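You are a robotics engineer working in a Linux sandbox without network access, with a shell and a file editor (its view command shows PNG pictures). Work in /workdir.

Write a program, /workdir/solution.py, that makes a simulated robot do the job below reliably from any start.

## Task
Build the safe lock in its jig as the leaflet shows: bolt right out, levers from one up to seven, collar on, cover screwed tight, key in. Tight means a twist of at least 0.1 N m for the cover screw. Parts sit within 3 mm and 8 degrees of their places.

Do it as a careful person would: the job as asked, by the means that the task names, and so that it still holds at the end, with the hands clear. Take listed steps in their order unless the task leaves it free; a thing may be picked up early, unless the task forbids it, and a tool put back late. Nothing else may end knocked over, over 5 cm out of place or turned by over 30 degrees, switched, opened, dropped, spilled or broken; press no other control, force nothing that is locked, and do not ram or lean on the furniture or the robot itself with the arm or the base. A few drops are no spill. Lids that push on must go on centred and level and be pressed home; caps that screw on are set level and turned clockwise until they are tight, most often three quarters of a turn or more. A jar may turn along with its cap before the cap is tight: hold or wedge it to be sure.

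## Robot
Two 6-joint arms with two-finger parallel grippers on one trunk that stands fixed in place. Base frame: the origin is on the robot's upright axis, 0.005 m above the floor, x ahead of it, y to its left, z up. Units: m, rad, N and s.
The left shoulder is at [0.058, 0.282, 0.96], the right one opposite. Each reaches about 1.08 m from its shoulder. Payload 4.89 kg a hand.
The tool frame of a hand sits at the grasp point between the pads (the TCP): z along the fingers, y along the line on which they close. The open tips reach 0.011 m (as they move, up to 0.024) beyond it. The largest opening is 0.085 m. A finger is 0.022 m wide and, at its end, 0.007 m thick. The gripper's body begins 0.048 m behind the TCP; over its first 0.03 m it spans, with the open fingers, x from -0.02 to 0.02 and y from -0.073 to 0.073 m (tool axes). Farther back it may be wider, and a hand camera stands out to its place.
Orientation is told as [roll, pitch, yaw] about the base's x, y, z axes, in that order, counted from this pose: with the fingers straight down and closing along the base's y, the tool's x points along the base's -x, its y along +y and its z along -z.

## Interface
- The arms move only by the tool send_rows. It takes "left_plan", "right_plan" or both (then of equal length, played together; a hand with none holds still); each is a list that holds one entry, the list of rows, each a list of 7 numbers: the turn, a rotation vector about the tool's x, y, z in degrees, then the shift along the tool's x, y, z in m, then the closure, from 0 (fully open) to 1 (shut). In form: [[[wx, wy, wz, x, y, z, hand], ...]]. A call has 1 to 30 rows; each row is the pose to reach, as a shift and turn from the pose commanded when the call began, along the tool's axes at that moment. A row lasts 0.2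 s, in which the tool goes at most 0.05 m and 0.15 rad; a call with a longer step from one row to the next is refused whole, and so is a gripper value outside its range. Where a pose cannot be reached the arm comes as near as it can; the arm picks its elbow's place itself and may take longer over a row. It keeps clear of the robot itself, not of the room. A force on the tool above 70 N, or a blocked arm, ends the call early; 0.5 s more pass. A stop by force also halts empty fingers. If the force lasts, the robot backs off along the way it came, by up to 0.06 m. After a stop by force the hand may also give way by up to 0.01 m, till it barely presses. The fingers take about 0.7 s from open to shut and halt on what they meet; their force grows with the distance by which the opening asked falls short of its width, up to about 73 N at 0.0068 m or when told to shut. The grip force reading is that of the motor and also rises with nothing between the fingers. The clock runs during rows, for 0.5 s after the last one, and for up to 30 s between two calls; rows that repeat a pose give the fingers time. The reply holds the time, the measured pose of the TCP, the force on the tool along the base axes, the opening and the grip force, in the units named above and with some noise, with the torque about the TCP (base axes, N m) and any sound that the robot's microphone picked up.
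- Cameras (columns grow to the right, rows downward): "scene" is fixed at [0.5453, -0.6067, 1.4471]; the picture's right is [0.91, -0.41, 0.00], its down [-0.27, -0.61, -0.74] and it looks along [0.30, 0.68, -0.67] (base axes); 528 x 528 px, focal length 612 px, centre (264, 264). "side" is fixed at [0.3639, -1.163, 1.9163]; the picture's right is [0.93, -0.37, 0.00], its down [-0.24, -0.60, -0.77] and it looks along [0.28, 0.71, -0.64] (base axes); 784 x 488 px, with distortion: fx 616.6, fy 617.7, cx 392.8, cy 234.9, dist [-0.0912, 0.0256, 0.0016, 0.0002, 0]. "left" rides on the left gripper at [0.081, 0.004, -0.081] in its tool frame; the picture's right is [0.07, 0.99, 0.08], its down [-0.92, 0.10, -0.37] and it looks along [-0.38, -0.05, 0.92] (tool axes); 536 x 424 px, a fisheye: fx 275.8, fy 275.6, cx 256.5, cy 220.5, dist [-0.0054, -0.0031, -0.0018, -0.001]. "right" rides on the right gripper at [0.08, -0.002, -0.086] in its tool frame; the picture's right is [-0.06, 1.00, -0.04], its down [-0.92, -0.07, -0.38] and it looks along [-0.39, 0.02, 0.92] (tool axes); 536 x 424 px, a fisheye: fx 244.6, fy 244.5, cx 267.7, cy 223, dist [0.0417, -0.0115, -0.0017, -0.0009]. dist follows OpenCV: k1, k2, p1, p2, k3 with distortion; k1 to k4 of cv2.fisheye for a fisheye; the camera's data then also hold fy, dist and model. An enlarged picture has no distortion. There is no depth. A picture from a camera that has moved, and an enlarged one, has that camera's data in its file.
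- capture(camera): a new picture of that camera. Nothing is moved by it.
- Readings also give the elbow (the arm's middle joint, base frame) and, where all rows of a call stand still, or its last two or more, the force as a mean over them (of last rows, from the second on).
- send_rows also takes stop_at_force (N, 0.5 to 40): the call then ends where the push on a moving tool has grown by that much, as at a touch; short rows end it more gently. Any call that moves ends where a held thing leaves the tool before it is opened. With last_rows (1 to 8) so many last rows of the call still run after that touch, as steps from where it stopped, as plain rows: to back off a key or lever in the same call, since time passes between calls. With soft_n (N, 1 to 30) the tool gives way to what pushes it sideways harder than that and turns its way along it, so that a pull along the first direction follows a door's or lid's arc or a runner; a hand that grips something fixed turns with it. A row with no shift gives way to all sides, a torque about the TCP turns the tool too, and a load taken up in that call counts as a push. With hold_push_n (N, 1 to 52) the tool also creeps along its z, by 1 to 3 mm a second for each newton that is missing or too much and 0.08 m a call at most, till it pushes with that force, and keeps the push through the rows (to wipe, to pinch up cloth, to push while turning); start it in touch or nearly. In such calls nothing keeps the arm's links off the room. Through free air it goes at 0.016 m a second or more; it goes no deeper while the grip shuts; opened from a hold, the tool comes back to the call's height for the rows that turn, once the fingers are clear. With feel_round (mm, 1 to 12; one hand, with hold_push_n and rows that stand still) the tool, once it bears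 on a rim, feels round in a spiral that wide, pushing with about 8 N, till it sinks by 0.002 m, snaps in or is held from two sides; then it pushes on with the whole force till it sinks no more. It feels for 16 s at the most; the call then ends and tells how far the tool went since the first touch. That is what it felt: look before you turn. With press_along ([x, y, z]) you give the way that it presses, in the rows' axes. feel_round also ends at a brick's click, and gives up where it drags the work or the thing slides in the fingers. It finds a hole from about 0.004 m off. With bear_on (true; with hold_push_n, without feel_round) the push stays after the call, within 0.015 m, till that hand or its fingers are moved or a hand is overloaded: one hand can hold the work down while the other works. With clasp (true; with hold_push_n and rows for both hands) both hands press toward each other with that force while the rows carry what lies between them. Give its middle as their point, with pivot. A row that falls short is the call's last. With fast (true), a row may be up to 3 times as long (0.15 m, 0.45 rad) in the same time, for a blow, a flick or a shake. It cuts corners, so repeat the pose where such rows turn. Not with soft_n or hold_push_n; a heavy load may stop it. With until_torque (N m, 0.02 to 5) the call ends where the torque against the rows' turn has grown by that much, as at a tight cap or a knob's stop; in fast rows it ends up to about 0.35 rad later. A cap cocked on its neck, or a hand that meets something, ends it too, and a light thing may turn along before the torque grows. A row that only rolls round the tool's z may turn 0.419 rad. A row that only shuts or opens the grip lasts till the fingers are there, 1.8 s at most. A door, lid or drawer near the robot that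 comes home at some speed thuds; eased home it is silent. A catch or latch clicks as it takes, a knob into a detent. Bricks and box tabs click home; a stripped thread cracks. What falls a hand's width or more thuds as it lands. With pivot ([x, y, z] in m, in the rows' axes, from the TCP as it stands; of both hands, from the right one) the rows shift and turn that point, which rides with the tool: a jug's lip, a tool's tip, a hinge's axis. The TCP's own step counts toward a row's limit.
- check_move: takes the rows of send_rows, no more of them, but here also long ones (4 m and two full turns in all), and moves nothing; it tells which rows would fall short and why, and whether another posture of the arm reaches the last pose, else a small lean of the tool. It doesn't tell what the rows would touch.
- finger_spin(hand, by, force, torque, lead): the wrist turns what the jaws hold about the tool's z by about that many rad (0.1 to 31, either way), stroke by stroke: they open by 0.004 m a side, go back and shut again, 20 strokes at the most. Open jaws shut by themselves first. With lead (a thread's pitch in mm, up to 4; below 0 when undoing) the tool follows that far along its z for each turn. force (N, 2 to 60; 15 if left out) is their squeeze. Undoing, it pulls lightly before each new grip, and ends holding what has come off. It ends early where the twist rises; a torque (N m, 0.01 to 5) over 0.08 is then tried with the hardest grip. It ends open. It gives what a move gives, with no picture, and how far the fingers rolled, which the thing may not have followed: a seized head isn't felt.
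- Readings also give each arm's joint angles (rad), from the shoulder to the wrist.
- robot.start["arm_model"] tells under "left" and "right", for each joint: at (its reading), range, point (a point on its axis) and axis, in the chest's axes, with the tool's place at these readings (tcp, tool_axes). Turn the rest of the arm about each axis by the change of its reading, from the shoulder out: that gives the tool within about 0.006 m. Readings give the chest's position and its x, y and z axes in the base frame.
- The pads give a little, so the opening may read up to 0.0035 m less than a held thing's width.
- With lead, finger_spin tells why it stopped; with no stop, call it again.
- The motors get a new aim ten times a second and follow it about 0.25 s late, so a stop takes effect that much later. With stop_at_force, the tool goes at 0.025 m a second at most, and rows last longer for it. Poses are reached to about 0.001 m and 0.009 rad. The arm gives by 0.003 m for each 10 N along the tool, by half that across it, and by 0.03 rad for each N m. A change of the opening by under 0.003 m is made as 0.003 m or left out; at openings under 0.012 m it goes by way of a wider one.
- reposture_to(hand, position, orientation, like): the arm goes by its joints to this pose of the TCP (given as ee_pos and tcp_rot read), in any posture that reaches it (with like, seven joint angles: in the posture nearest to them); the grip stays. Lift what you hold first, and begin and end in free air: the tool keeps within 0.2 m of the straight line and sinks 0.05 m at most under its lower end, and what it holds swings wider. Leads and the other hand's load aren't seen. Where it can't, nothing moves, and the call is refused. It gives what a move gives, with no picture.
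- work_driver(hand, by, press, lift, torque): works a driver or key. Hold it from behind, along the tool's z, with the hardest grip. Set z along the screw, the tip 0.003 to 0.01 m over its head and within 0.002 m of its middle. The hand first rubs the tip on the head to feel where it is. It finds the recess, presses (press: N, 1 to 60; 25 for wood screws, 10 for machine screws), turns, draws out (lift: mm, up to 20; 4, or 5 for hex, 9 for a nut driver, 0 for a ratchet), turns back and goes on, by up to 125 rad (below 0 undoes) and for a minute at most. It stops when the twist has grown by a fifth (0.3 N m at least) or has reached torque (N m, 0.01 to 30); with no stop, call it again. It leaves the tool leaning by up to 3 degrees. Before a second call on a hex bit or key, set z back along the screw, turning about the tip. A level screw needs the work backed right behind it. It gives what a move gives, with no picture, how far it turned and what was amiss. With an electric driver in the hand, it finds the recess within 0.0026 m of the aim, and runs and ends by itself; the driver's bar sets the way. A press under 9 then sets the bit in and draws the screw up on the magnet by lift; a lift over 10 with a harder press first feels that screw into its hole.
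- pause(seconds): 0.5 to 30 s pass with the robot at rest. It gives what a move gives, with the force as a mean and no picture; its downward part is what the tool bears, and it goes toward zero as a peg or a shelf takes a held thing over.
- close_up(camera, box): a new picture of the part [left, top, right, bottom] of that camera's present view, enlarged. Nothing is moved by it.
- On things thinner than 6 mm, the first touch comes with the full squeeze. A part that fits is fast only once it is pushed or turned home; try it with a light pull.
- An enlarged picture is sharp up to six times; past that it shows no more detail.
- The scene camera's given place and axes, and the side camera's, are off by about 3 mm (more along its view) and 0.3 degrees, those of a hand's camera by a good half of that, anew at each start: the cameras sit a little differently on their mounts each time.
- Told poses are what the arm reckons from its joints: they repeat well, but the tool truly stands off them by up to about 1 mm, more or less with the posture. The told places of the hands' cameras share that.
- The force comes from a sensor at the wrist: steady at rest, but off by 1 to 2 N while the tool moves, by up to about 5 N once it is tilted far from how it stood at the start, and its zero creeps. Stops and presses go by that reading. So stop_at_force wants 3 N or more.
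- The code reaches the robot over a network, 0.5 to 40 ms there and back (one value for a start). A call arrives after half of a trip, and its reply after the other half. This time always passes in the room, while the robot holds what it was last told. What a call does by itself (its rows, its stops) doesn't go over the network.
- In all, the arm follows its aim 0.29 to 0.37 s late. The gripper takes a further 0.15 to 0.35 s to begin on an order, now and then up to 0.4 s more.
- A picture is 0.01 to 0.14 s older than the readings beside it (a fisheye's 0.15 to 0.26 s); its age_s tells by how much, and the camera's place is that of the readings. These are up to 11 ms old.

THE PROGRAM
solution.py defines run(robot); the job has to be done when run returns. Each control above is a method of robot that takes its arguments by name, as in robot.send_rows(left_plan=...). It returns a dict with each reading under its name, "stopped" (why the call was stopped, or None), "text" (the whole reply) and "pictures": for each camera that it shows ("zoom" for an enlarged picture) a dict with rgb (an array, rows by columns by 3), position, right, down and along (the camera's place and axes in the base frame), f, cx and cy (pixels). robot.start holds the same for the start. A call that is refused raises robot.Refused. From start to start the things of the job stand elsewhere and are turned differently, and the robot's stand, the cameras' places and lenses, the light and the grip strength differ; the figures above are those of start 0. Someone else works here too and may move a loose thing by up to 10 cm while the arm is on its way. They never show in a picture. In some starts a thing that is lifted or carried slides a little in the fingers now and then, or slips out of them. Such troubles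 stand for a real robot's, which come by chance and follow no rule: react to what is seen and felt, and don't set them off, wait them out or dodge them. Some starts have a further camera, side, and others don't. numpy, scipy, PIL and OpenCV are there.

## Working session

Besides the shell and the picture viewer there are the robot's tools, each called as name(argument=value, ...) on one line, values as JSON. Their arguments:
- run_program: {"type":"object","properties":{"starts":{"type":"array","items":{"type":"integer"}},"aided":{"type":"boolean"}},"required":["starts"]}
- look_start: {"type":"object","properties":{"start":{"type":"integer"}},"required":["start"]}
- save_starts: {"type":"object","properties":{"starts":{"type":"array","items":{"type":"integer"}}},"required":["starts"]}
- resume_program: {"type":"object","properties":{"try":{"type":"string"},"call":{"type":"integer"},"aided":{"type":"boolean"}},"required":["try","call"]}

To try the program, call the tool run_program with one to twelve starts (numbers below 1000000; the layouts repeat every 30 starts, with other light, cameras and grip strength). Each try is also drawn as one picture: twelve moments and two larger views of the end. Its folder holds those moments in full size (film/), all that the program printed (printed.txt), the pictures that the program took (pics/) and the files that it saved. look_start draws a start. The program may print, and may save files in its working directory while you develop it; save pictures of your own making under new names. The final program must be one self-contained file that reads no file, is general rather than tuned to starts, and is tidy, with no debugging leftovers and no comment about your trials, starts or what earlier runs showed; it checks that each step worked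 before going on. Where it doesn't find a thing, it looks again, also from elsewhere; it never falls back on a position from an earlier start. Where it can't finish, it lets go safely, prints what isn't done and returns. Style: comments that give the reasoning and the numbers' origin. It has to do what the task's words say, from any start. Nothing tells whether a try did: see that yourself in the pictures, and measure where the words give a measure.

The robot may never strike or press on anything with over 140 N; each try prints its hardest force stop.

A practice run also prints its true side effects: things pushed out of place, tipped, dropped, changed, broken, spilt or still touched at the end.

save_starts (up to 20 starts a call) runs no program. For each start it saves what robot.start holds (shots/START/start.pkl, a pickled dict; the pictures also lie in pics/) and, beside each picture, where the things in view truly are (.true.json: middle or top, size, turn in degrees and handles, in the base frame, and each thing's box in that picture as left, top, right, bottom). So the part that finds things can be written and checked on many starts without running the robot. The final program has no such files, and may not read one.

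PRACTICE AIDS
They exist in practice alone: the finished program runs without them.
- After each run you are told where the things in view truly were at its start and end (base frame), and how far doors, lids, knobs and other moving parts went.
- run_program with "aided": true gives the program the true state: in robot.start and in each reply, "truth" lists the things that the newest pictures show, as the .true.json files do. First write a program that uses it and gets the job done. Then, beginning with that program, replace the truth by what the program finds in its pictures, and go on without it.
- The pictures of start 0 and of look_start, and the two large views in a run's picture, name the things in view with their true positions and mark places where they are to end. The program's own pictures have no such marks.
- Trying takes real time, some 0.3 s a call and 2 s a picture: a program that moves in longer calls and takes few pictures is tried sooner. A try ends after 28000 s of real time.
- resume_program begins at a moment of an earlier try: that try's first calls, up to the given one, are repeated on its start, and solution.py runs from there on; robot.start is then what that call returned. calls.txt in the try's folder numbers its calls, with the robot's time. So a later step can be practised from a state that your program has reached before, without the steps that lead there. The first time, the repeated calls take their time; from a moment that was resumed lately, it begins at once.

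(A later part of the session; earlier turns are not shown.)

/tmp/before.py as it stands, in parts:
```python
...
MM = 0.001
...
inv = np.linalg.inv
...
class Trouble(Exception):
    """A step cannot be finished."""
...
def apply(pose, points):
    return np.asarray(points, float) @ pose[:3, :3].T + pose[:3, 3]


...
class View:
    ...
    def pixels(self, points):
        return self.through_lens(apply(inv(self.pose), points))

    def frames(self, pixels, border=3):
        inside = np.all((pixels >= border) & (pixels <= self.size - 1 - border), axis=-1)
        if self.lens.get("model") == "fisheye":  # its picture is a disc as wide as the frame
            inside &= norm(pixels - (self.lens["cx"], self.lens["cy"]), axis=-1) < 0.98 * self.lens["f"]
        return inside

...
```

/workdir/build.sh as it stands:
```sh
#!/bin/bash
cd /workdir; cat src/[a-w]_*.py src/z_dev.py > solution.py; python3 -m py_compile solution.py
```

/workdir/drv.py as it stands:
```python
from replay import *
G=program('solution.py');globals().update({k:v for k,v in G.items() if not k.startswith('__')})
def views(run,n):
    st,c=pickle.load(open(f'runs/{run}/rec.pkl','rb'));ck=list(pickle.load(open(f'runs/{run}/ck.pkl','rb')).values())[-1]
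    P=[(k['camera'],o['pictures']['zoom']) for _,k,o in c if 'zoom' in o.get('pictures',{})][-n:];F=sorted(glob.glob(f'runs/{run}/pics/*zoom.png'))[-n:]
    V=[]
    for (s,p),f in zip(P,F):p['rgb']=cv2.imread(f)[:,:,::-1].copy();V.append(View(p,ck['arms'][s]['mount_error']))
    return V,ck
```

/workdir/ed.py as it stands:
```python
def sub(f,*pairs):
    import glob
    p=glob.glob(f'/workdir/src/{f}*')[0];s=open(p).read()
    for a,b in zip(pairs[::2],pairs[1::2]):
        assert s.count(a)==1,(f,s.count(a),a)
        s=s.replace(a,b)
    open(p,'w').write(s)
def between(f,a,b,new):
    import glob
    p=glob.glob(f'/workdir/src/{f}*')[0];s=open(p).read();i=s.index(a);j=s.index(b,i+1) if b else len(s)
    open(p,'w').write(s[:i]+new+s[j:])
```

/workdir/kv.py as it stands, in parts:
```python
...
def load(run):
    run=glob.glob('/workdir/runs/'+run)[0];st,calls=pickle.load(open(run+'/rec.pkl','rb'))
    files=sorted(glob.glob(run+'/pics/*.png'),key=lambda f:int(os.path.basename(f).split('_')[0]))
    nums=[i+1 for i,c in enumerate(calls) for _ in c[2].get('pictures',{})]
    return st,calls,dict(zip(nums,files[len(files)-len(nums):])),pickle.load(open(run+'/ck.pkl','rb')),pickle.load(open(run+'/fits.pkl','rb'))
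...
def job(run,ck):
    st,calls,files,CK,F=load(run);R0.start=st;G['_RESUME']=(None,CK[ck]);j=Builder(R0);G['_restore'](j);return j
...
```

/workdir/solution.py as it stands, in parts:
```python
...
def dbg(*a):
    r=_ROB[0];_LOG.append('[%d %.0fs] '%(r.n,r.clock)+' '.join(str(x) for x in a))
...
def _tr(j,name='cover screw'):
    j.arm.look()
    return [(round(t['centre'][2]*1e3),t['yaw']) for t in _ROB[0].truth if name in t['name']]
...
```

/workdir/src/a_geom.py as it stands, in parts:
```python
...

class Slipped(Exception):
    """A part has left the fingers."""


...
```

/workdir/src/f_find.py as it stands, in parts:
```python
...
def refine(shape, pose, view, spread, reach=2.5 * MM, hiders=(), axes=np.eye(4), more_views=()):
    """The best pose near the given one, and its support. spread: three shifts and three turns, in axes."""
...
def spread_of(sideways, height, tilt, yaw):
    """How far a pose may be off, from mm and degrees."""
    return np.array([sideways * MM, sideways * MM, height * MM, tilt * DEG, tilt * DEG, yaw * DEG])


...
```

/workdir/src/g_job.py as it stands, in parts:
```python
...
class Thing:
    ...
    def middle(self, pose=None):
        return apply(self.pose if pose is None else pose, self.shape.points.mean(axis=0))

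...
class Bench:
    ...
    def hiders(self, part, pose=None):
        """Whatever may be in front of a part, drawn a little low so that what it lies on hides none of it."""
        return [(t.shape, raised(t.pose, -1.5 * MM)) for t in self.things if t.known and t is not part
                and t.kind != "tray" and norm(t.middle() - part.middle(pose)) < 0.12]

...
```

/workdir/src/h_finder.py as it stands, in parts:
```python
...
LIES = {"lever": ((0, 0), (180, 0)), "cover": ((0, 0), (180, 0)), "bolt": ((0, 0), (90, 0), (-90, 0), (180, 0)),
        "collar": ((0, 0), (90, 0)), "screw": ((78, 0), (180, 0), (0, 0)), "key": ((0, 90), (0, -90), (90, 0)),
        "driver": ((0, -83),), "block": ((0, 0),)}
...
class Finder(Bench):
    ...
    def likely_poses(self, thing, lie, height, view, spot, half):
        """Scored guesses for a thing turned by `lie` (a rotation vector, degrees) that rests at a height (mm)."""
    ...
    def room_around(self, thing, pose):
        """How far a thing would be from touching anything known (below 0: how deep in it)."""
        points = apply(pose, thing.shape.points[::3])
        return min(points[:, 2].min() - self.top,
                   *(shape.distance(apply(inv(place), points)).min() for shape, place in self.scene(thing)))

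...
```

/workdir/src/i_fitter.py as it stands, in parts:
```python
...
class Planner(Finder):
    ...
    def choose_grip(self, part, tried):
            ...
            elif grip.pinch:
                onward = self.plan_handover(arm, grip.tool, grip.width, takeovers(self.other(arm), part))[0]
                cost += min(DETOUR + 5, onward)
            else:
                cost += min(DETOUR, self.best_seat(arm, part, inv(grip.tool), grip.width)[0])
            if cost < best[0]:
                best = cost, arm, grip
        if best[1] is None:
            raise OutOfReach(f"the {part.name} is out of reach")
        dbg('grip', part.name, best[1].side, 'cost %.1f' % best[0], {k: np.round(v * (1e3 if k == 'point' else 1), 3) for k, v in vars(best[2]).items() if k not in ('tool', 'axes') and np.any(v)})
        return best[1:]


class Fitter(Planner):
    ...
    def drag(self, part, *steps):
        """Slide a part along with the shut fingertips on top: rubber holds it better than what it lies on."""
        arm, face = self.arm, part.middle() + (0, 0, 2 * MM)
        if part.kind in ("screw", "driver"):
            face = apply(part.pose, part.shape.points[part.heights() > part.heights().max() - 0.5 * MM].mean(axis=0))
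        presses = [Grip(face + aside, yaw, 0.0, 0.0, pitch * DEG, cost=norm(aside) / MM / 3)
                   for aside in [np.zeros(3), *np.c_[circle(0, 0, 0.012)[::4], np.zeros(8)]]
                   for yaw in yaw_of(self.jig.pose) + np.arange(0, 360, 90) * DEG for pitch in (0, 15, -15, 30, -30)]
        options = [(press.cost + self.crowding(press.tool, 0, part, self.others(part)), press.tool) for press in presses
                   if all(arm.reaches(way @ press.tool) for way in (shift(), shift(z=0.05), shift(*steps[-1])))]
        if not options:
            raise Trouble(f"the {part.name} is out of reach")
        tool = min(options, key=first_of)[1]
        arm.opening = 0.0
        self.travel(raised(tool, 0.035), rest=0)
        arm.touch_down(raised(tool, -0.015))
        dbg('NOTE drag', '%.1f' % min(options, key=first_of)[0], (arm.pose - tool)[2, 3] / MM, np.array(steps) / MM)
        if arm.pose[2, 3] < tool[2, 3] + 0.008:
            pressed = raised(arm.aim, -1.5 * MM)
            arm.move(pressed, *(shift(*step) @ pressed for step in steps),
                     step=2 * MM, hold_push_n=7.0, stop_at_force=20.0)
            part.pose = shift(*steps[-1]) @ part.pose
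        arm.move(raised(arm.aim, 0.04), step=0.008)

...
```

```bash
cd /workdir && python3 - <<'P'
from ed import *
sub('a_',"""class Slipped(Exception):""",'''class OutOfReach(Trouble):
    """Neither hand gets to a part."""


class Slipped(Exception):''')
sub('i_',"""            raise Trouble(f"the {part.name} is out of reach")""","""            raise OutOfReach(f"the {part.name} is out of reach")""")
P
./build.sh; cat > dv.py <<'P'
from kv import *
seen=set()
for r in sorted(glob.glob('runs/0[34]*'),reverse=True):
    n=int(r.split('start')[1]);r=r[5:]
    try:CK=pickle.load(open('runs/'+r+'/ck.pkl','rb'));assert 'ov' in CK['bolt']
    except:continue
    if n in seen:continue
    seen.add(n)
    j=job(r,'bolt');o=j.overviews[2];v=o.first;d=j.driver;out=[]
    for s,q in j.likely_poses(d,LIES['driver'][0],0,v,apply(j.jig.pose,(.36,-.06,0)),.2*1.15):
        p,sup=refine(d.shape,q,v,spread_of(3,.7,3,4),hiders=j.hiders(d,q))
        if j.room_around(d,q)>-6*MM:out.append('%.2f %s sup %.2f fr %.2f'%(s,np.round(apply(inv(j.jig.pose),d.middle(p))[:2]*1e3).astype(int),sup,v.frames(v.pixels(apply(p,d.shape.points))).mean()))
    print(n%30,n,*out,sep=' | ');load.cache_clear()
P
python3 dv.py | sort -n
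```

```text
0 | 120 | 0.57 [354  14] sup 0.87 fr 1.00 | 0.35 [202 -57] sup 0.49 fr 1.00 | 0.34 [ 220 -202] sup 0.45 fr 1.00
0 | 60 | 0.52 [355  15] sup 0.88 fr 1.00 | 0.37 [ 220 -200] sup 0.48 fr 1.00 | 0.34 [203 -55] sup 0.46 fr 1.00
1 | 1 | 0.54 [323   6] sup 0.79 fr 1.00 | 0.34 [201 -54] sup 0.45 fr 1.00 | 0.33 [ 178 -186] sup 0.39 fr 1.00
1 | 121 | 0.60 [322   4] sup 0.79 fr 1.00 | 0.34 [201 -56] sup 0.47 fr 1.00
1 | 151 | 0.55 [322   4] sup 0.82 fr 1.00 | 0.33 [ 177 -188] sup 0.39 fr 1.00 | 0.32 [201 -56] sup 0.44 fr 1.00
1 | 91 | 0.58 [323   5] sup 0.81 fr 1.00 | 0.33 [ 248 -203] sup 0.48 fr 1.00 | 0.33 [ 175 -187] sup 0.42 fr 1.00
2 | 122 | 0.53 [391 -51] sup 0.82 fr 1.00 | 0.37 [ 232 -123] sup 0.46 fr 1.00 | 0.34 [ 194 -132] sup 0.34 fr 1.00
2 | 152 | 0.57 [390 -51] sup 0.82 fr 1.00 | 0.37 [ 231 -121] sup 0.44 fr 1.00
2 | 62 | 0.55 [391 -50] sup 0.80 fr 1.00 | 0.32 [ 231 -122] sup 0.43 fr 1.00
3 | 123 | 0.69 [374 -91] sup 0.85 fr 1.00 | 0.35 [ 226 -179] sup 0.54 fr 1.00 | 0.33 [ 335 -105] sup 0.38 fr 1.00
3 | 33 | 0.68 [374 -92] sup 0.88 fr 1.00 | 0.38 [ 225 -181] sup 0.47 fr 1.00 | 0.36 [ 332 -101] sup 0.55 fr 1.00
3 | 93 | 0.64 [373 -90] sup 0.91 fr 1.00 | 0.34 [ 288 -198] sup 0.32 fr 1.00 | 0.33 [ 192 -122] sup 0.42 fr 1.00
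4 | 154 | 0.48 [338  91] sup 0.87 fr 1.00 | 0.42 [313  52] sup 0.59 fr 1.00
4 | 64 | 0.50 [338  90] sup 0.91 fr 1.00 | 0.40 [314  51] sup 0.57 fr 1.00
5 | 125 | 0.49 [400  43] sup 0.92 fr 1.00 | 0.31 [359  27] sup 0.55 fr 1.00
5 | 155 | 0.52 [401  44] sup 0.92 fr 1.00 | 0.33 [ 206 -153] sup 0.49 fr 1.00
5 | 35 | 0.46 [400  43] sup 0.89 fr 1.00 | 0.34 [360  26] sup 0.52 fr 1.00 | 0.33 [ 230 -184] sup 0.37 fr 1.00
5 | 65 | 0.44 [400  44] sup 0.91 fr 1.00 | 0.34 [211   5] sup 0.50 fr 1.00 | 0.33 [ 230 -181] sup 0.43 fr 1.00
5 | 95 | 0.49 [400  43] sup 0.89 fr 1.00 | 0.34 [361  25] sup 0.54 fr 1.00
6 | 126 | 0.61 [415 -60] sup 0.87 fr 1.00 | 0.39 [ 181 -145] sup 0.39 fr 1.00 | 0.36 [455 -70] sup 0.46 fr 1.00
6 | 66 | 0.54 [416 -61] sup 0.78 fr 1.00 | 0.33 [456 -71] sup 0.49 fr 1.00
7 | 127 | 0.55 [364 -19] sup 0.87 fr 1.00 | 0.36 [124 106] sup 0.48 fr 1.00 | 0.35 [161 -38] sup 0.38 fr 1.00
7 | 157 | 0.58 [364 -18] sup 0.80 fr 1.00 | 0.34 [157 -37] sup 0.55 fr 1.00 | 0.33 [163 -13] sup 0.44 fr 1.00
7 | 67 | 0.53 [364 -18] sup 0.80 fr 1.00 | 0.34 [162 -13] sup 0.48 fr 1.00 | 0.31 [159 -38] sup 0.45 fr 1.00
8 | 98 | 0.53 [369  78] sup 0.88 fr 1.00 | 0.40 [ 259 -198] sup 0.36 fr 1.00 | 0.36 [343  40] sup 0.46 fr 1.00
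9 | 9 | 0.61 [ 374 -138] sup 0.66 fr 1.00 | 0.35 [ 392 -173] sup 0.48 fr 1.00
9 | 99 | 0.61 [ 374 -138] sup 0.68 fr 1.00 | 0.35 [ 393 -174] sup 0.48 fr 1.00
10 | 130 | 0.51 [376  77] sup 0.88 fr 1.00 | 0.38 [ 228 -175] sup 0.55 fr 1.00 | 0.34 [207 -53] sup 0.50 fr 1.00
10 | 160 | 0.44 [376  77] sup 0.86 fr 1.00 | 0.33 [ 228 -175] sup 0.52 fr 1.00 | 0.31 [207 -53] sup 0.45 fr 1.00
10 | 70 | 0.45 [377  79] sup 0.89 fr 1.00 | 0.34 [ 228 -174] sup 0.58 fr 1.00 | 0.30 [119  44] sup 0.57 fr 1.00
11 | 131 | 0.52 [372  21] sup 0.91 fr 1.00 | 0.37 [403  -6] sup 0.56 fr 1.00 | 0.35 [ 307 -190] sup 0.36 fr 1.00
11 | 161 | 0.55 [372  20] sup 0.93 fr 1.00 | 0.34 [ 307 -190] sup 0.37 fr 1.00 | 0.34 [215 -61] sup 0.41 fr 1.00
11 | 71 | 0.57 [372  21] sup 0.93 fr 1.00 | 0.35 [240 118] sup 0.43 fr 1.00 | 0.35 [404  -5] sup 0.49 fr 1.00
12 | 132 | 0.54 [409  42] sup 0.54 fr 1.00 | 0.38 [443  17] sup 0.45 fr 1.00 | 0.36 [ 247 -116] sup 0.54 fr 1.00
12 | 162 | 0.57 [411  45] sup 0.91 fr 1.00 | 0.39 [ 248 -116] sup 0.54 fr 1.00 | 0.37 [443  16] sup 0.47 fr 1.00
12 | 72 | 0.55 [410  45] sup 0.90 fr 1.00 | 0.36 [ 247 -116] sup 0.47 fr 1.00 | 0.36 [442  16] sup 0.45 fr 1.00
13 | 103 | 0.55 [310  39] sup 0.82 fr 1.00 | 0.36 [185 -47] sup 0.47 fr 1.00 | 0.36 [213 -70] sup 0.55 fr 1.00
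13 | 133 | 0.53 [310  39] sup 0.89 fr 1.00 | 0.37 [223 -67] sup 0.47 fr 1.00 | 0.36 [193 -78] sup 0.47 fr 1.00
13 | 163 | 0.51 [310  39] sup 0.83 fr 1.00 | 0.34 [188 -54] sup 0.44 fr 1.00 | 0.33 [217 -72] sup 0.53 fr 1.00
13 | 73 | 0.54 [310  40] sup 0.79 fr 1.00 | 0.36 [194 -77] sup 0.44 fr 1.00 | 0.35 [310  -9] sup 0.41 fr 1.00
14 | 104 | 0.55 [361  58] sup 0.94 fr 1.00 | 0.31 [ 160 -134] sup 0.43 fr 1.00
14 | 44 | 0.56 [361  57] sup 0.93 fr 1.00 | 0.37 [ 247 -135] sup 0.40 fr 1.00 | 0.31 [ 257 -168] sup 0.43 fr 1.00
15 | 105 | 0.52 [372  23] sup 0.81 fr 1.00 | 0.37 [ 184 -120] sup 0.41 fr 1.00 | 0.35 [ 367 -157] sup 0.36 fr 1.00
15 | 165 | 0.47 [372  23] sup 0.82 fr 1.00 | 0.36 [ 184 -120] sup 0.39 fr 1.00 | 0.35 [ 365 -159] sup 0.35 fr 1.00
16 | 106 | 0.56 [389 -64] sup 0.86 fr 1.00 | 0.32 [413 -97] sup 0.56 fr 1.00
16 | 46 | 0.57 [389 -66] sup 0.81 fr 1.00 | 0.38 [ 242 -120] sup 0.49 fr 1.00 | 0.36 [384 -96] sup 0.37 fr 1.00
17 | 107 | 0.45 [368  47] sup 0.82 fr 1.00 | 0.35 [260  -8] sup 0.45 fr 1.00
17 | 137 | 0.52 [368  46] sup 0.86 fr 1.00 | 0.38 [ 252 -167] sup 0.40 fr 1.00 | 0.36 [253 -10] sup 0.50 fr 1.00
17 | 167 | 0.45 [368  47] sup 0.82 fr 1.00 | 0.33 [259  -8] sup 0.51 fr 1.00 | 0.33 [ 251 -167] sup 0.39 fr 1.00
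18 | 108 | 0.51 [348  60] sup 0.81 fr 1.00 | 0.36 [ 264 -191] sup 0.42 fr 1.00 | 0.34 [190 -70] sup 0.40 fr 1.00
18 | 168 | 0.53 [348  58] sup 0.88 fr 1.00 | 0.34 [ 253 -111] sup 0.43 fr 1.00
19 | 109 | 0.51 [380  19] sup 0.85 fr 1.00 | 0.35 [ 201 -163] sup 0.44 fr 1.00 | 0.33 [217 120] sup 0.40 fr 1.00
27 | 27 | 0.64 [ 365 -180] sup 0.62 fr 1.00 | 0.42 [ 156 -154] sup 0.37 fr 1.00 | 0.38 [ 337 -211] sup 0.40 fr 1.00
```

```bash
cd /workdir && cat > final.sh <<'E'
#!/bin/bash
cd /workdir; python3 - <<'P'
import glob,re
parts=[''.join(l for l in open(f) if not l.lstrip().startswith('dbg(')).strip('\n') for f in sorted(glob.glob('src/[a-w]_*.py'))]
open('solution.py','w').write('\n\n\n'.join(parts).replace('\n\n\n    ','\n\n    ')+'\n')
P
python3 -m py_compile solution.py; grep -n 'dbg\|pstr\|_tr(' solution.py; wc -l solution.py
E
./build.sh; grep -n "OutOfReach\|framed" src/[a-w]_*.py; ls runs | sed 's/.*start//' | sort -n | uniq | tr '\n' ' '
```

```text
src/a_geom.py:34:class OutOfReach(Trouble):
src/h_finder.py:141:            framed = view.frames(view.pixels(apply(pose, thing.shape.points))).mean()
src/h_finder.py:142:            support *= (1 + framed) / 2  # a few edges at the picture's rim match by chance
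src/i_fitter.py:157:            raise OutOfReach(f"the {part.name} is out of reach")
src/i_fitter.py:183:            except OutOfReach:
src/i_fitter.py:284:            raise OutOfReach(f"the {part.name} is out of reach")
0 1 2 3 4 5 6 7 8 9 10 11 12 13 14 15 16 18 20 21 22 23 24 25 26 27 28 29 30 31 32 33 35 38 44 46 60 62 64 65 66 67 70 71 72 73 91 93 95 98 99 103 104 105 106 107 108 109 120 121 122 123 125 126 127 130 131 132 133 137 151 152 154 155 157 160 161 162 163 165 167 168 
```

run_program(starts=[170,171,172,173,174,175,176,177,178,179,189])

```text
start 170: the program ran to its end; ended at 1704 s after 866 calls; force stops 0; side effects: none; picture: runs/049_start170/film.png
truly, at the start (base frame, m): red marked lever middle [0.921, 0.335, 0.759], turned -88.0 degrees; white marked lever middle [0.752, 0.328, 0.759], turned -89.0 degrees; green marked lever middle [0.808, 0.337, 0.759], turned 100.0 degrees; yellow marked lever middle [0.872, 0.246, 0.759], turned 90.0 degrees; blue marked lever middle [0.865, 0.316, 0.759], turned 85.0 degrees; orange marked lever middle [0.75, 0.256, 0.759], turned 108.0 degrees; black marked lever middle [0.818, 0.253, 0.759], turned -102.0 degrees; lever collar middle [0.924, 0.238, 0.76], turned -88.0 degrees; lock bolt middle [0.735, -0.117, 0.752], turned 29.0 degrees; lock cover middle [0.854, -0.209, 0.747], turned -109.0 degrees; safe key middle [0.963, -0.128, 0.789], turned -88.0 degrees; cover screw middle [0.96, -0.171, 0.768], turned -88.0 degrees; cover screw middle [0.961, -0.214, 0.768], turned -88.0 degrees; stubby screwdriver middle [0.736, -0.276, 0.756], turned -8.0 degrees
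truly, at the end (base frame, m): red marked lever middle [0.882, 0.051, 0.759], turned -88.0 degrees; white marked lever middle [0.881, 0.051, 0.761], turned -88.0 degrees; green marked lever middle [0.884, 0.051, 0.764], turned -88.0 degrees; yellow marked lever middle [0.882, 0.052, 0.766], turned -87.0 degrees; blue marked lever middle [0.883, 0.051, 0.768], turned -88.0 degrees; orange marked lever middle [0.882, 0.052, 0.771], turned -87.0 degrees; black marked lever middle [0.884, 0.051, 0.773], turned -87.0 degrees; lever collar middle [0.883, 0.076, 0.776], turned -148.0 degrees; lock bolt middle [0.885, 0.026, 0.767], turned -88.0 degrees; lock cover middle [0.877, 0.042, 0.787], turned -88.0 degrees; safe key middle [0.856, 0.041, 0.799], turned -89.0 degrees; cover screw middle [0.846, 0.088, 0.778], turned 75.0 degrees; cover screw middle [0.908, -0.005, 0.778], turned 144.0 degrees; stubby screwdriver middle [0.735, -0.275, 0.749], turned -7.0 degrees
The lock is built.

start 171: the program ran to its end; ended at 1671 s after 841 calls; force stops 0; side effects: none; picture: runs/049_start171/film.png
truly, at the start (base frame, m): red marked lever middle [0.743, 0.302, 0.759], turned -84.0 degrees; white marked lever middle [0.697, 0.287, 0.759], turned 97.0 degrees; green marked lever middle [0.805, 0.373, 0.759], turned -81.0 degrees; yellow marked lever middle [0.686, 0.375, 0.759], turned -94.0 degrees; blue marked lever middle [0.856, 0.4, 0.759], turned -90.0 degrees; orange marked lever middle [0.796, 0.298, 0.759], turned 100.0 degrees; black marked lever middle [0.738, 0.383, 0.759], turned -96.0 degrees; lever collar middle [0.858, 0.295, 0.76], turned -88.0 degrees; lock bolt middle [0.642, -0.105, 0.751], turned 140.0 degrees;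 lock cover middle [0.807, -0.106, 0.747], turned -112.0 degrees; safe key middle [0.897, -0.072, 0.788], turned -88.0 degrees; cover screw middle [0.895, -0.114, 0.767], turned -88.0 degrees; cover screw middle [0.897, -0.156, 0.767], turned -88.0 degrees; stubby screwdriver middle [0.762, -0.26, 0.755], turned 4.0 degrees
truly, at the end (base frame, m): red marked lever middle [0.817, 0.108, 0.759], turned -88.0 degrees; white marked lever middle [0.817, 0.108, 0.761], turned -85.0 degrees; green marked lever middle [0.82, 0.108, 0.763], turned -85.0 degrees; yellow marked lever middle [0.817, 0.107, 0.765], turned -86.0 degrees; blue marked lever middle [0.817, 0.108, 0.768], turned -88.0 degrees; orange marked lever middle [0.816, 0.107, 0.77], turned -88.0 degrees; black marked lever middle [0.817, 0.108, 0.772], turned -88.0 degrees; lever collar middle [0.818, 0.132, 0.776], turned 133.0 degrees; lock bolt middle [0.82, 0.083, 0.766], turned -88.0 degrees; lock cover middle [0.811, 0.097, 0.786], turned -88.0 degrees; safe key middle [0.79, 0.096, 0.797], turned -88.0 degrees; cover screw middle [0.781, 0.144, 0.777], turned -26.0 degrees; cover screw middle [0.842, 0.052, 0.777], turned 87.0 degrees; stubby screwdriver middle [0.763, -0.257, 0.755], turned -9.0 degrees
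The lock is built.

start 172: the program ran to its end; ended at 1302 s after 681 calls; force stops 0; side effects: none; picture: runs/049_start172/film.png
truly, at the start (base frame, m): red marked lever middle [0.898, 0.244, 0.765], turned -87.0 degrees; white marked lever middle [0.842, 0.244, 0.765], turned -93.0 degrees; green marked lever middle [0.793, 0.235, 0.765], turned 91.0 degrees; yellow marked lever middle [0.732, 0.244, 0.765], turned -86.0 degrees; blue marked lever middle [0.791, 0.14, 0.765], turned -94.0 degrees; orange marked lever middle [0.849, 0.156, 0.765], turned 98.0 degrees; black marked lever middle [0.74, 0.155, 0.765], turned -85.0 degrees; lever collar middle [0.909, 0.156, 0.766], turned -86.0 degrees; lock bolt middle [0.734, -0.333, 0.758], turned 109.0 degrees; lock cover middle [0.829, -0.252, 0.753], turned 89.0 degrees; safe key middle [0.959, -0.207, 0.797], turned -86.0 degrees; cover screw middle [0.959, -0.251, 0.774], turned -86.0 degrees; cover screw middle [0.962, -0.295, 0.774], turned -86.0 degrees
truly, at the end (base frame, m): red marked lever middle [0.875, -0.032, 0.766], turned -86.0 degrees; white marked lever middle [0.873, -0.032, 0.768], turned -86.0 degrees; green marked lever middle [0.876, -0.032, 0.771], turned -86.0 degrees; yellow marked lever middle [0.874, -0.032, 0.773], turned -86.0 degrees; blue marked lever middle [0.875, -0.032, 0.775], turned -86.0 degrees; orange marked lever middle [0.874, -0.032, 0.778], turned -85.0 degrees; black marked lever middle [0.875, -0.032, 0.78], turned -86.0 degrees; lever collar middle [0.874, -0.007, 0.784], turned -141.0 degrees; lock bolt middle [0.878, -0.057, 0.774], turned -86.0 degrees; lock cover middle [0.868, -0.042, 0.795], turned -86.0 degrees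; safe key middle [0.847, -0.043, 0.806], turned -86.0 degrees; cover screw middle [0.836, 0.004, 0.785], turned 121.0 degrees; cover screw middle [0.903, -0.089, 0.785], turned 21.0 degrees
The lock is built.

start 173: the program ran to its end; ended at 1224 s after 652 calls; force stops 0; side effects: none; picture: runs/049_start173/film.png
truly, at the start (base frame, m): red marked lever middle [0.805, 0.164, 0.766], turned -93.0 degrees; white marked lever middle [0.864, 0.262, 0.766], turned -93.0 degrees; green marked lever middle [0.75, 0.167, 0.766], turned 89.0 degrees; yellow marked lever middle [0.856, 0.156, 0.766], turned -95.0 degrees; blue marked lever middle [0.76, 0.253, 0.766], turned 99.0 degrees; orange marked lever middle [0.811, 0.261, 0.766], turned -92.0 degrees; black marked lever middle [0.917, 0.254, 0.766], turned -98.0 degrees; lever collar middle [0.919, 0.159, 0.767], turned -93.0 degrees; lock bolt middle [0.67, -0.289, 0.758], turned 95.0 degrees; lock cover middle [0.763, -0.265, 0.754], turned -84.0 degrees; safe key middle [0.926, -0.209, 0.796], turned -93.0 degrees; cover screw middle [0.921, -0.252, 0.774], turned -93.0 degrees; cover screw middle [0.919, -0.295, 0.774], turned -93.0 degrees
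truly, at the end (base frame, m): red marked lever middle [0.862, -0.024, 0.766], turned -93.0 degrees; white marked lever middle [0.861, -0.024, 0.768], turned -92.0 degrees; green marked lever middle [0.863, -0.024, 0.771], turned -92.0 degrees; yellow marked lever middle [0.862, -0.024, 0.773], turned -92.0 degrees; blue marked lever middle [0.863, -0.024, 0.775], turned -93.0 degrees; orange marked lever middle [0.861, -0.024, 0.778], turned -93.0 degrees; black marked lever middle [0.863, -0.025, 0.78], turned -93.0 degrees; lever collar middle [0.865, 0.001, 0.783], turned -174.0 degrees; lock bolt middle [0.863, -0.049, 0.774], turned -93.0 degrees; lock cover middle [0.855, -0.034, 0.794], turned -93.0 degrees; safe key middle [0.837, -0.033, 0.806], turned -92.0 degrees; cover screw middle [0.829, 0.016, 0.785], turned 46.0 degrees; cover screw middle [0.883, -0.083, 0.785], turned -5.0 degrees; stubby screwdriver middle [0.905, -0.407, 0.762], turned -88.0 degrees
The lock is built.

start 174: the program ran to its end; ended at 1261 s after 697 calls; force stops 0; side effects: none; picture: runs/049_start174/film.png
truly, at the start (base frame, m): red marked lever middle [0.8, 0.264, 0.761], turned -85.0 degrees; white marked lever middle [0.917, 0.328, 0.761], turned 83.0 degrees; green marked lever middle [0.758, 0.253, 0.761], turned 88.0 degrees; yellow marked lever middle [0.749, 0.343, 0.761], turned -89.0 degrees; blue marked lever middle [0.857, 0.337, 0.761], turned 84.0 degrees; orange marked lever middle [0.867, 0.255, 0.761], turned 91.0 degrees; black marked lever middle [0.804, 0.344, 0.761], turned -89.0 degrees; lever collar middle [0.921, 0.246, 0.762], turned -89.0 degrees; lock bolt middle [0.694, -0.264, 0.754], turned 59.0 degrees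; lock cover middle [0.87, -0.144, 0.749], turned -95.0 degrees; safe key middle [0.954, -0.118, 0.793], turned -89.0 degrees; stubby screwdriver middle [0.822, -0.299, 0.758], turned 21.0 degrees
truly, at the end (base frame, m): red marked lever middle [0.877, 0.061, 0.762], turned -89.0 degrees; white marked lever middle [0.876, 0.061, 0.764], turned -89.0 degrees; green marked lever middle [0.878, 0.061, 0.767], turned -89.0 degrees; yellow marked lever middle [0.877, 0.061, 0.769], turned -89.0 degrees; blue marked lever middle [0.877, 0.06, 0.772], turned -89.0 degrees; orange marked lever middle [0.876, 0.061, 0.774], turned -89.0 degrees; black marked lever middle [0.877, 0.061, 0.777], turned -89.0 degrees; lever collar middle [0.878, 0.086, 0.78], turned -28.0 degrees; lock bolt middle [0.878, 0.035, 0.77], turned -89.0 degrees; lock cover middle [0.871, 0.051, 0.791], turned -89.0 degrees; safe key middle [0.852, 0.051, 0.803], turned -88.0 degrees; cover screw middle [0.84, 0.099, 0.782], turned 77.0 degrees; cover screw middle [0.902, 0.001, 0.782], turned -175.0 degrees; stubby screwdriver middle [0.821, -0.298, 0.758], turned 21.0 degrees
The lock is built.

start 175: the program ran to its end; ended at 1100 s after 524 calls; force stops 0; side effects: none; picture: runs/049_start175/film.png
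truly, at the start (base frame, m): red marked lever middle [0.802, 0.218, 0.753], turned 81.0 degrees; white marked lever middle [0.804, 0.121, 0.753], turned 90.0 degrees; green marked lever middle [0.917, 0.209, 0.753], turned 86.0 degrees; yellow marked lever middle [0.746, 0.216, 0.753], turned -103.0 degrees; blue marked lever middle [0.849, 0.135, 0.753], turned 93.0 degrees; orange marked lever middle [0.751, 0.123, 0.753], turned 100.0 degrees; black marked lever middle [0.871, 0.249, 0.753], turned 80.0 degrees; lever collar middle [0.912, 0.121, 0.754], turned -94.0 degrees; lock bolt middle [0.678, -0.231, 0.745], turned -106.0 degrees; lock cover middle [0.783, -0.273, 0.741], turned -118.0 degrees; safe key middle [0.909, -0.249, 0.782], turned -94.0 degrees; cover screw middle [0.9, -0.332, 0.761], turned -94.0 degrees; stubby screwdriver middle [0.832, -0.442, 0.749], turned 74.0 degrees
truly, at the end (base frame, m): red marked lever middle [0.85, -0.061, 0.753], turned -94.0 degrees; white marked lever middle [0.848, -0.062, 0.755], turned -94.0 degrees; green marked lever middle [0.851, -0.062, 0.757], turned -94.0 degrees; yellow marked lever middle [0.849, -0.061, 0.76], turned -94.0 degrees; blue marked lever middle [0.851, -0.061, 0.762], turned -94.0 degrees; orange marked lever middle [0.849, -0.061, 0.764], turned -95.0 degrees; black marked lever middle [0.851, -0.062, 0.767], turned -95.0 degrees; lever collar middle [0.853, -0.037, 0.77], turned -160.0 degrees; lock bolt middle [0.85, -0.086, 0.76], turned -94.0 degrees; lock cover middle [0.843, -0.07, 0.78], turned -94.0 degrees; safe key middle [0.822, -0.068, 0.791], turned -93.0 degrees; cover screw middle [0.869, -0.118, 0.771], turned 125.0 degrees; stubby screwdriver middle [0.832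, -0.442, 0.749], turned 74.0 degrees
The lock is built.

start 176: the program ran to its end; ended at 1296 s after 714 calls; force stops 0; side effects: none; picture: runs/049_start176/film.png
truly, at the start (base frame, m): red marked lever middle [0.756, 0.235, 0.76], turned -80.0 degrees; white marked lever middle [0.795, 0.348, 0.76], turned -86.0 degrees; green marked lever middle [0.856, 0.356, 0.76], turned 99.0 degrees; yellow marked lever middle [0.691, 0.33, 0.76], turned -78.0 degrees; blue marked lever middle [0.802, 0.255, 0.76], turned 96.0 degrees; orange marked lever middle [0.747, 0.341, 0.76], turned -83.0 degrees; black marked lever middle [0.688, 0.248, 0.76], turned -81.0 degrees; lever collar middle [0.861, 0.253, 0.761], turned -86.0 degrees; lock bolt middle [0.647, -0.154, 0.753], turned -69.0 degrees; lock cover middle [0.773, -0.131, 0.748], turned 12.0 degrees; safe key middle [0.916, -0.111, 0.791], turned -86.0 degrees; cover screw middle [0.914, -0.155, 0.769], turned -86.0 degrees; cover screw middle [0.917, -0.198, 0.769], turned -86.0 degrees; stubby screwdriver middle [0.791, -0.239, 0.757], turned -27.0 degrees
truly, at the end (base frame, m): red marked lever middle [0.828, 0.064, 0.761], turned -85.0 degrees; white marked lever middle [0.827, 0.064, 0.763], turned -85.0 degrees; green marked lever middle [0.829, 0.064, 0.765], turned -86.0 degrees; yellow marked lever middle [0.828, 0.064, 0.768], turned -86.0 degrees; blue marked lever middle [0.829, 0.065, 0.77], turned -86.0 degrees; orange marked lever middle [0.827, 0.065, 0.773], turned -85.0 degrees; black marked lever middle [0.829, 0.064, 0.775], turned -85.0 degrees; lever collar middle [0.828, 0.089, 0.778], turned -156.0 degrees; lock bolt middle [0.832, 0.038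, 0.769], turned -86.0 degrees; lock cover middle [0.822, 0.054, 0.789], turned -86.0 degrees; safe key middle [0.801, 0.052, 0.801], turned -86.0 degrees; cover screw middle [0.79, 0.1, 0.78], turned -175.0 degrees; cover screw middle [0.856, 0.008, 0.78], turned 176.0 degrees; stubby screwdriver middle [0.789, -0.241, 0.757], turned -29.0 degrees
The lock is built.

start 177: the program ran to its end; ended at 1157 s after 647 calls; force stops 0; side effects: none; picture: runs/049_start177/film.png
truly, at the start (base frame, m): red marked lever middle [0.719, 0.31, 0.763], turned 77.0 degrees; white marked lever middle [0.831, 0.329, 0.763], turned -87.0 degrees; green marked lever middle [0.782, 0.229, 0.763], turned 78.0 degrees; yellow marked lever middle [0.826, 0.213, 0.763], turned -103.0 degrees; blue marked lever middle [0.894, 0.3, 0.763], turned -90.0 degrees; orange marked lever middle [0.779, 0.319, 0.763], turned -93.0 degrees; black marked lever middle [0.726, 0.222, 0.763], turned -85.0 degrees; lever collar middle [0.889, 0.214, 0.764], turned -93.0 degrees; lock bolt middle [0.655, -0.145, 0.756], turned 54.0 degrees; lock cover middle [0.767, -0.204, 0.751], turned -102.0 degrees; safe key middle [0.899, -0.153, 0.795], turned -93.0 degrees; cover screw middle [0.892, -0.197, 0.772], turned -93.0 degrees; cover screw middle [0.89, -0.241, 0.772], turned -93.0 degrees; stubby screwdriver middle [0.63, -0.337, 0.76], turned -42.0 degrees
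truly, at the end (base frame, m): red marked lever middle [0.834, 0.031, 0.764], turned -92.0 degrees; white marked lever middle [0.832, 0.031, 0.766], turned -92.0 degrees; green marked lever middle [0.835, 0.031, 0.769], turned -93.0 degrees; yellow marked lever middle [0.833, 0.031, 0.771], turned -93.0 degrees; blue marked lever middle [0.834, 0.031, 0.774], turned -92.0 degrees; orange marked lever middle [0.833, 0.031, 0.776], turned -92.0 degrees; black marked lever middle [0.834, 0.031, 0.779], turned -92.0 degrees; lever collar middle [0.835, 0.057, 0.782], turned 107.0 degrees; lock bolt middle [0.833, 0.005, 0.772], turned -93.0 degrees; lock cover middle [0.826, 0.022, 0.793], turned -93.0 degrees; safe key middle [0.805, 0.023, 0.804], turned -92.0 degrees; cover screw middle [0.799, 0.072, 0.783], turned 69.0 degrees; cover screw middle [0.854, -0.029, 0.783], turned 40.0 degrees; stubby screwdriver middle [0.631, -0.336, 0.76], turned -41.0 degrees
The lock is built.

start 178: the program ran to its end; ended at 1442 s after 742 calls; force stops 0; side effects: none; picture: runs/049_start178/film.png
truly, at the start (base frame, m): red marked lever middle [0.839, 0.281, 0.749], turned 96.0 degrees; white marked lever middle [0.74, 0.156, 0.749], turned 101.0 degrees; green marked lever middle [0.775, 0.258, 0.749], turned -92.0 degrees; yellow marked lever middle [0.723, 0.257, 0.749], turned -87.0 degrees; blue marked lever middle [0.792, 0.157, 0.749], turned -87.0 degrees; orange marked lever middle [0.84, 0.195, 0.749], turned -84.0 degrees; black marked lever middle [0.89, 0.268, 0.749], turned -84.0 degrees; lever collar middle [0.902, 0.182, 0.75], turned -84.0 degrees; lock bolt middle [0.735, -0.314, 0.742], turned 98.0 degrees; lock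 cover middle [0.837, -0.269, 0.737], turned -67.0 degrees; safe key middle [0.963, -0.181, 0.779], turned -84.0 degrees; cover screw middle [0.964, -0.224, 0.758], turned -84.0 degrees; cover screw middle [0.968, -0.267, 0.758], turned -84.0 degrees
truly, at the end (base frame, m): red marked lever middle [0.872, -0.007, 0.749], turned -84.0 degrees; white marked lever middle [0.871, -0.008, 0.752], turned -85.0 degrees; green marked lever middle [0.873, -0.007, 0.754], turned -85.0 degrees; yellow marked lever middle [0.872, -0.008, 0.756], turned -85.0 degrees; blue marked lever middle [0.873, -0.007, 0.759], turned -85.0 degrees; orange marked lever middle [0.871, -0.008, 0.761], turned -85.0 degrees; black marked lever middle [0.873, -0.007, 0.763], turned -84.0 degrees; lever collar middle [0.871, 0.017, 0.767], turned -17.0 degrees; lock bolt middle [0.877, -0.032, 0.757], turned -84.0 degrees; lock cover middle [0.868, -0.018, 0.777], turned -85.0 degrees; safe key middle [0.847, -0.02, 0.789], turned -84.0 degrees; cover screw middle [0.834, 0.027, 0.768], turned -80.0 degrees; cover screw middle [0.901, -0.062, 0.768], turned -112.0 degrees; stubby screwdriver middle [0.901, -0.397, 0.746], turned -15.0 degrees
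The lock is built.

start 179: the program ran to its end; ended at 1156 s after 635 calls; force stops 0; side effects: none; picture: runs/049_start179/film.png
truly, at the start (base frame, m): red marked lever middle [0.782, 0.166, 0.763], turned -84.0 degrees; white marked lever middle [0.835, 0.262, 0.763], turned -90.0 degrees; green marked lever middle [0.892, 0.254, 0.763], turned -76.0 degrees; yellow marked lever middle [0.725, 0.237, 0.763], turned -90.0 degrees; blue marked lever middle [0.776, 0.249, 0.763], turned 85.0 degrees; orange marked lever middle [0.839, 0.163, 0.763], turned 96.0 degrees; black marked lever middle [0.73, 0.161, 0.763], turned -91.0 degrees; lever collar middle [0.9, 0.169, 0.763], turned -85.0 degrees; lock bolt middle [0.729, -0.252, 0.755], turned 90.0 degrees; lock cover middle [0.821, -0.25, 0.75], turned -78.0 degrees; safe key middle [0.96, -0.195, 0.792], turned -85.0 degrees; cover screw middle [0.959, -0.238, 0.771], turned -85.0 degrees; cover screw middle [0.963, -0.28, 0.771], turned -85.0 degrees; stubby screwdriver middle [0.827, -0.377, 0.759], turned 42.0 degrees
truly, at the end (base frame, m): red marked lever middle [0.869, -0.021, 0.762], turned -85.0 degrees; white marked lever middle [0.868, -0.021, 0.765], turned -84.0 degrees; green marked lever middle [0.871, -0.021, 0.767], turned -84.0 degrees; yellow marked lever middle [0.869, -0.021, 0.769], turned -84.0 degrees; blue marked lever middle [0.87, -0.02, 0.772], turned -84.0 degrees; orange marked lever middle [0.868, -0.021, 0.774], turned -85.0 degrees; black marked lever middle [0.87, -0.021, 0.776], turned -84.0 degrees; lever collar middle [0.868, 0.003, 0.779], turned -139.0 degrees; lock bolt middle [0.873, -0.046, 0.77], turned -85.0 degrees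; lock cover middle [0.864, -0.031, 0.79], turned -85.0 degrees; safe key middle [0.843, -0.032, 0.801], turned -84.0 degrees; cover screw middle [0.831, 0.014, 0.781], turned -69.0 degrees; cover screw middle [0.897, -0.075, 0.781], turned -95.0 degrees; stubby screwdriver middle [0.829, -0.38, 0.759], turned 40.0 degrees
The lock is built.

start 189: the program ran to its end; ended at 975 s after 479 calls; force stops 0; side effects: none; picture: runs/049_start189/film.png
truly, at the start (base frame, m): red marked lever middle [0.717, 0.149, 0.754], turned -102.0 degrees; white marked lever middle [0.82, 0.223, 0.754], turned -87.0 degrees; green marked lever middle [0.824, 0.138, 0.754], turned -87.0 degrees; yellow marked lever middle [0.705, 0.232, 0.754], turned -87.0 degrees; blue marked lever middle [0.874, 0.241, 0.754], turned -87.0 degrees; orange marked lever middle [0.767, 0.23, 0.754], turned -81.0 degrees; black marked lever middle [0.768, 0.143, 0.754], turned -88.0 degrees; lever collar middle [0.88, 0.142, 0.754], turned -87.0 degrees; lock bolt middle [0.662, -0.333, 0.746], turned 155.0 degrees; lock cover middle [0.827, -0.321, 0.742], turned 41.0 degrees; safe key middle [0.924, -0.224, 0.784], turned -87.0 degrees; cover screw middle [0.923, -0.267, 0.762], turned -87.0 degrees; cover screw middle [0.926, -0.31, 0.762], turned -87.0 degrees; stubby screwdriver middle [0.72, -0.438, 0.75], turned 29.0 degrees
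truly, at the end (base frame, m): red marked lever middle [0.842, -0.047, 0.754], turned -87.0 degrees; white marked lever middle [0.841, -0.046, 0.756], turned -87.0 degrees; green marked lever middle [0.844, -0.047, 0.758], turned -87.0 degrees; yellow marked lever middle [0.841, -0.046, 0.761], turned -87.0 degrees; blue marked lever middle [0.842, -0.046, 0.763], turned -87.0 degrees; orange marked lever middle [0.84, -0.046, 0.766], turned -87.0 degrees; black marked lever middle [0.843, -0.046, 0.768], turned -87.0 degrees; lever collar middle [0.843, -0.022, 0.771], turned -32.0 degrees; lock bolt middle [0.845, -0.072, 0.761], turned -87.0 degrees; lock cover middle [0.837, -0.056, 0.782], turned -87.0 degrees; safe key middle [0.817, -0.058, 0.793], turned -87.0 degrees; cover screw middle [0.869, -0.102, 0.773], turned -138.0 degrees; stubby screwdriver middle [0.721, -0.442, 0.75], turned 26.0 degrees
The lock is built.
```

```bash
cd /workdir; for r in runs/049_*; do echo "== $r"; grep -h "NOTE\|REFUSED\|not spotted" $r/log.txt | grep -v blots | cut -c1-70 | tr '\n' ';' ; echo; grep -h -B2 "stroke free" $r/log.txt | grep "wring\|free" | cut -c1-40 | tr '\n' ';'; echo; grep -h -A1 "spotted driver" $r/log.txt | tail -1 | cut -c1-50; done; tail -22 runs/049_start170/log.txt | cut -c1-170
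```

```text
== runs/049_start170
[167 294s] NOTE slipped lever 7;[188 336s] NOTE astray lever 7 True 18.2s no truth;[196 372s] NOTE no hold 1.3395499829279567;[220 435s] NOTE astray lever 7 True 20.5s no truth;[227 470s] NOTE set down lever 7;[252 522s] NOTE astray lever 7 True 19.1s no truth;[260 559s] NOTE no hold 0.10789012109857499;[783 1527s] NOTE slipped driver;[804 1568s] NOTE astray driver True 15.3s no truth;[812 1590s] NOTE slipped driver;[833 1630s] NOTE astray driver True 14.2s no truth;
[556 1100s] stroke free 0.01 [ 1.85 -0.7;[773 1509s] stroke free 0.10 [ 0.73 -1.2;[782 1524s] stroke free 0.15 [ 1.2  -1.5;
[355 709s]   fit#119 _sp sup 0.80 (781.1 -281.9 74
== runs/049_start171
[109 197s] NOTE no hold 2.9343494952579485;[133 242s] NOTE astray lever 3 True 20.0s no truth;[138 280s] NOTE drag 0.0 -1.1473768932536155 [[ -0. -22.]];[161 326s] NOTE astray lever 3 True 19.6s no truth;[183 377s] NOTE slipped lever 4;[204 418s] NOTE astray lever 4 True 18.9s no truth;[211 450s] NOTE set down lever 4;[236 503s] NOTE astray lever 4 True 18.4s no truth;[264 563s] NOTE slipped lever 5;[285 604s] NOTE astray lever 5 True 18.0s no truth;[340 716s] NOTE astray lever 7 True 17.3s no truth;
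[636 1262s] stroke free 0.21 [ 1.36 -1.2;[812 1609s] stroke free 0.03 [ 0.41  0.3;
[427 855s]   fit#125 _sp sup 0.83 (806.3 -257.0 74
== runs/049_start172
[156 276s] NOTE slipped lever 6;[177 322s] NOTE astray lever 6 True 19.7s no truth;[184 341s] NOTE handover lever 6 [30.48 -2.49 -3.  ] -8.0 180.0;
[471 886s] stroke free -0.03 [-1.26  0.2;[657 1246s] stroke free -0.02 [-1.64  0.;
[292 526s]   fit#117 _sp sup 0.87 (994.8 -444.5 75
== runs/049_start173
[77 147s] NOTE astray bolt True 23.4s no truth;
[458 834s] stroke free -0.38 [ 0.35  4.7;[624 1165s] stroke free -0.28 [-0.62  2.;
[283 484s]   fit#111 _sp sup 0.88 (910.2 -453.2 75
== runs/049_start174
[77 139s] NOTE astray bolt True 23.3s no truth;[666 1219s] NOTE missed seat key 38.95772723916024;[676 1230s] NOTE missed seat key 38.32747132590553;[683 1237s] NOTE missed seat key 38.60031652411355;
[483 860s] stroke free -0.03 [-0.13  0.7;[645 1177s] stroke free -0.15 [ 0.48  1.;
[286 488s]   fit#111 _sp sup 0.81 (865.9 -283.7 74
== runs/049_start175

[383 756s] stroke free -0.06 [-0.29 -0.9;[500 1046s] stroke free 0.11 [ 0.34 -1.4;
[258 444s]   fit#109 _sp sup 0.94 (845.6 -400.2 74
== runs/049_start176

[478 834s] stroke free -0.07 [ 0.77  0.0;[687 1238s] stroke free -0.08 [ 0.51  0.;
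[250 403s]   fit#109 _sp sup 0.85 (831.5 -261.9 74
== runs/049_start177
[631 1130s] NOTE missed seat key 39.254637942767175;
[434 755s] stroke free -0.04 [-1.05  0.2;[611 1089s] stroke free -0.01 [-1.14  0.;
[252 409s]   fit#109 _sp sup 0.72 (664.9 -368.5 75
== runs/049_start178
[80 150s] NOTE slipped lever 1;[100 191s] NOTE astray lever 1 True 18.6s no truth;[108 238s] NOTE set down lever 1;[135 302s] NOTE astray lever 1 True 18.9s no truth;
[514 989s] stroke free -0.53 [ 1.79  4.5;[718 1387s] stroke free 0.11 [ 3.59  4.1;
[314 594s]   fit#117 _sp sup 0.82 (945.7 -404.3 73
== runs/049_start179

[429 754s] stroke free 0.04 [-0.6  -1.33;[610 1101s] stroke free 0.04 [-1.3  -0.7;
[249 396s]   fit#109 _sp sup 0.89 (860.3 -347.5 75
== runs/049_start189

[360 680s] stroke free 0.11 [ 0.24 -1.94;[453 919s] stroke free 0.11 [-0.11 -2.47;
[256 414s]   fit#109 _sp sup 0.70 (761.3 -419.1 74
[841 1651s]   fit#237 look_at_load sup 0.92 (843.7 -337.0 772.0 y-74.2 t82.8) moved 0.7mm 0.4deg
[841 1651s]   fit#238 slid sup 0.94 (843.8 -337.4 771.6 y-74.1 t83.2) moved 1.4mm 0.1deg
[841 1651s] in hand driver [-0.05  0.6   0.24] [ 0.   -0.43  0.03] w 33.9
[844 1663s]     touch z 767.60 F 3.3
[847 1666s]   fit#239 look_closely sup 0.84 (780.7 -282.0 746.6 y-9.4 t82.8) moved 0.2mm 0.4deg
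[847 1666s] ===== key
[847 1666s] grip key right cost 0.8 {'point': array([ 0.  ,  0.  , 62.58]), 'yaw': 1.571, 'width': 0.004, 'pitch': -0.279, 'opening': 0.016, 'cost': 0.838}
[850 1674s]   fit#240 look_closely sup 0.95 (964.8 -127.2 746.2 y-87.9 t2.2) moved 1.5mm 1.5deg
[853 1680s] gripped key width 3.5 of 3.7 27.9 [ 1.09 -0.58 -0.03]
[855 1682s]   fit#241 look_at_load sup 0.94 (965.3 -127.4 771.8 y-87.7 t2.6) moved 0.0mm 0.5deg
[855 1682s]   fit#242 slid sup 0.97 (964.6 -127.5 770.8 y-87.6 t0.3) moved 1.6mm 2.8deg
[855 1682s] in hand key [ 0.02 -0.    0.02] [-0.4  -0.18 -0.31] w 3.5
[857 1685s]   fit#243 look_at_load sup 0.93 (857.6 41.6 798.6 y-87.0 t0.2) moved 0.3mm 0.8deg
[857 1685s]   fit#244 slid sup 0.85 (857.9 41.5 796.2 y-88.9 t3.2) moved 0.7mm 3.2deg
[857 1685s] in hand key [ 0.27  0.09 -0.04] [-0.09  0.02 -0.82] w 3.5
[858 1685s]   fit#245 look_at_case sup 0.84 (877.1 42.0 779.7 y-87.9 t0.1) moved 0.5mm 0.1deg
[858 1685s] aligned [-0.29 -0.03 -0.13 -0.03]
[861 1695s]     touch z 843.60 F 2.5
[861 1695s] lowered to 0.7 of -3.0 [ 1.14 -0.67  2.08]
[864 1699s]   fit#246 check_seat sup 0.91 (857.6 42.4 754.1 y-88.1 t0.4) moved 1.4mm 0.5deg
[864 1699s] SEATED? key [-1.1  -0.01 -0.84] [ 0.1   0.4  -0.26]
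[866 1704s] END scale 0.9854435420103687
```

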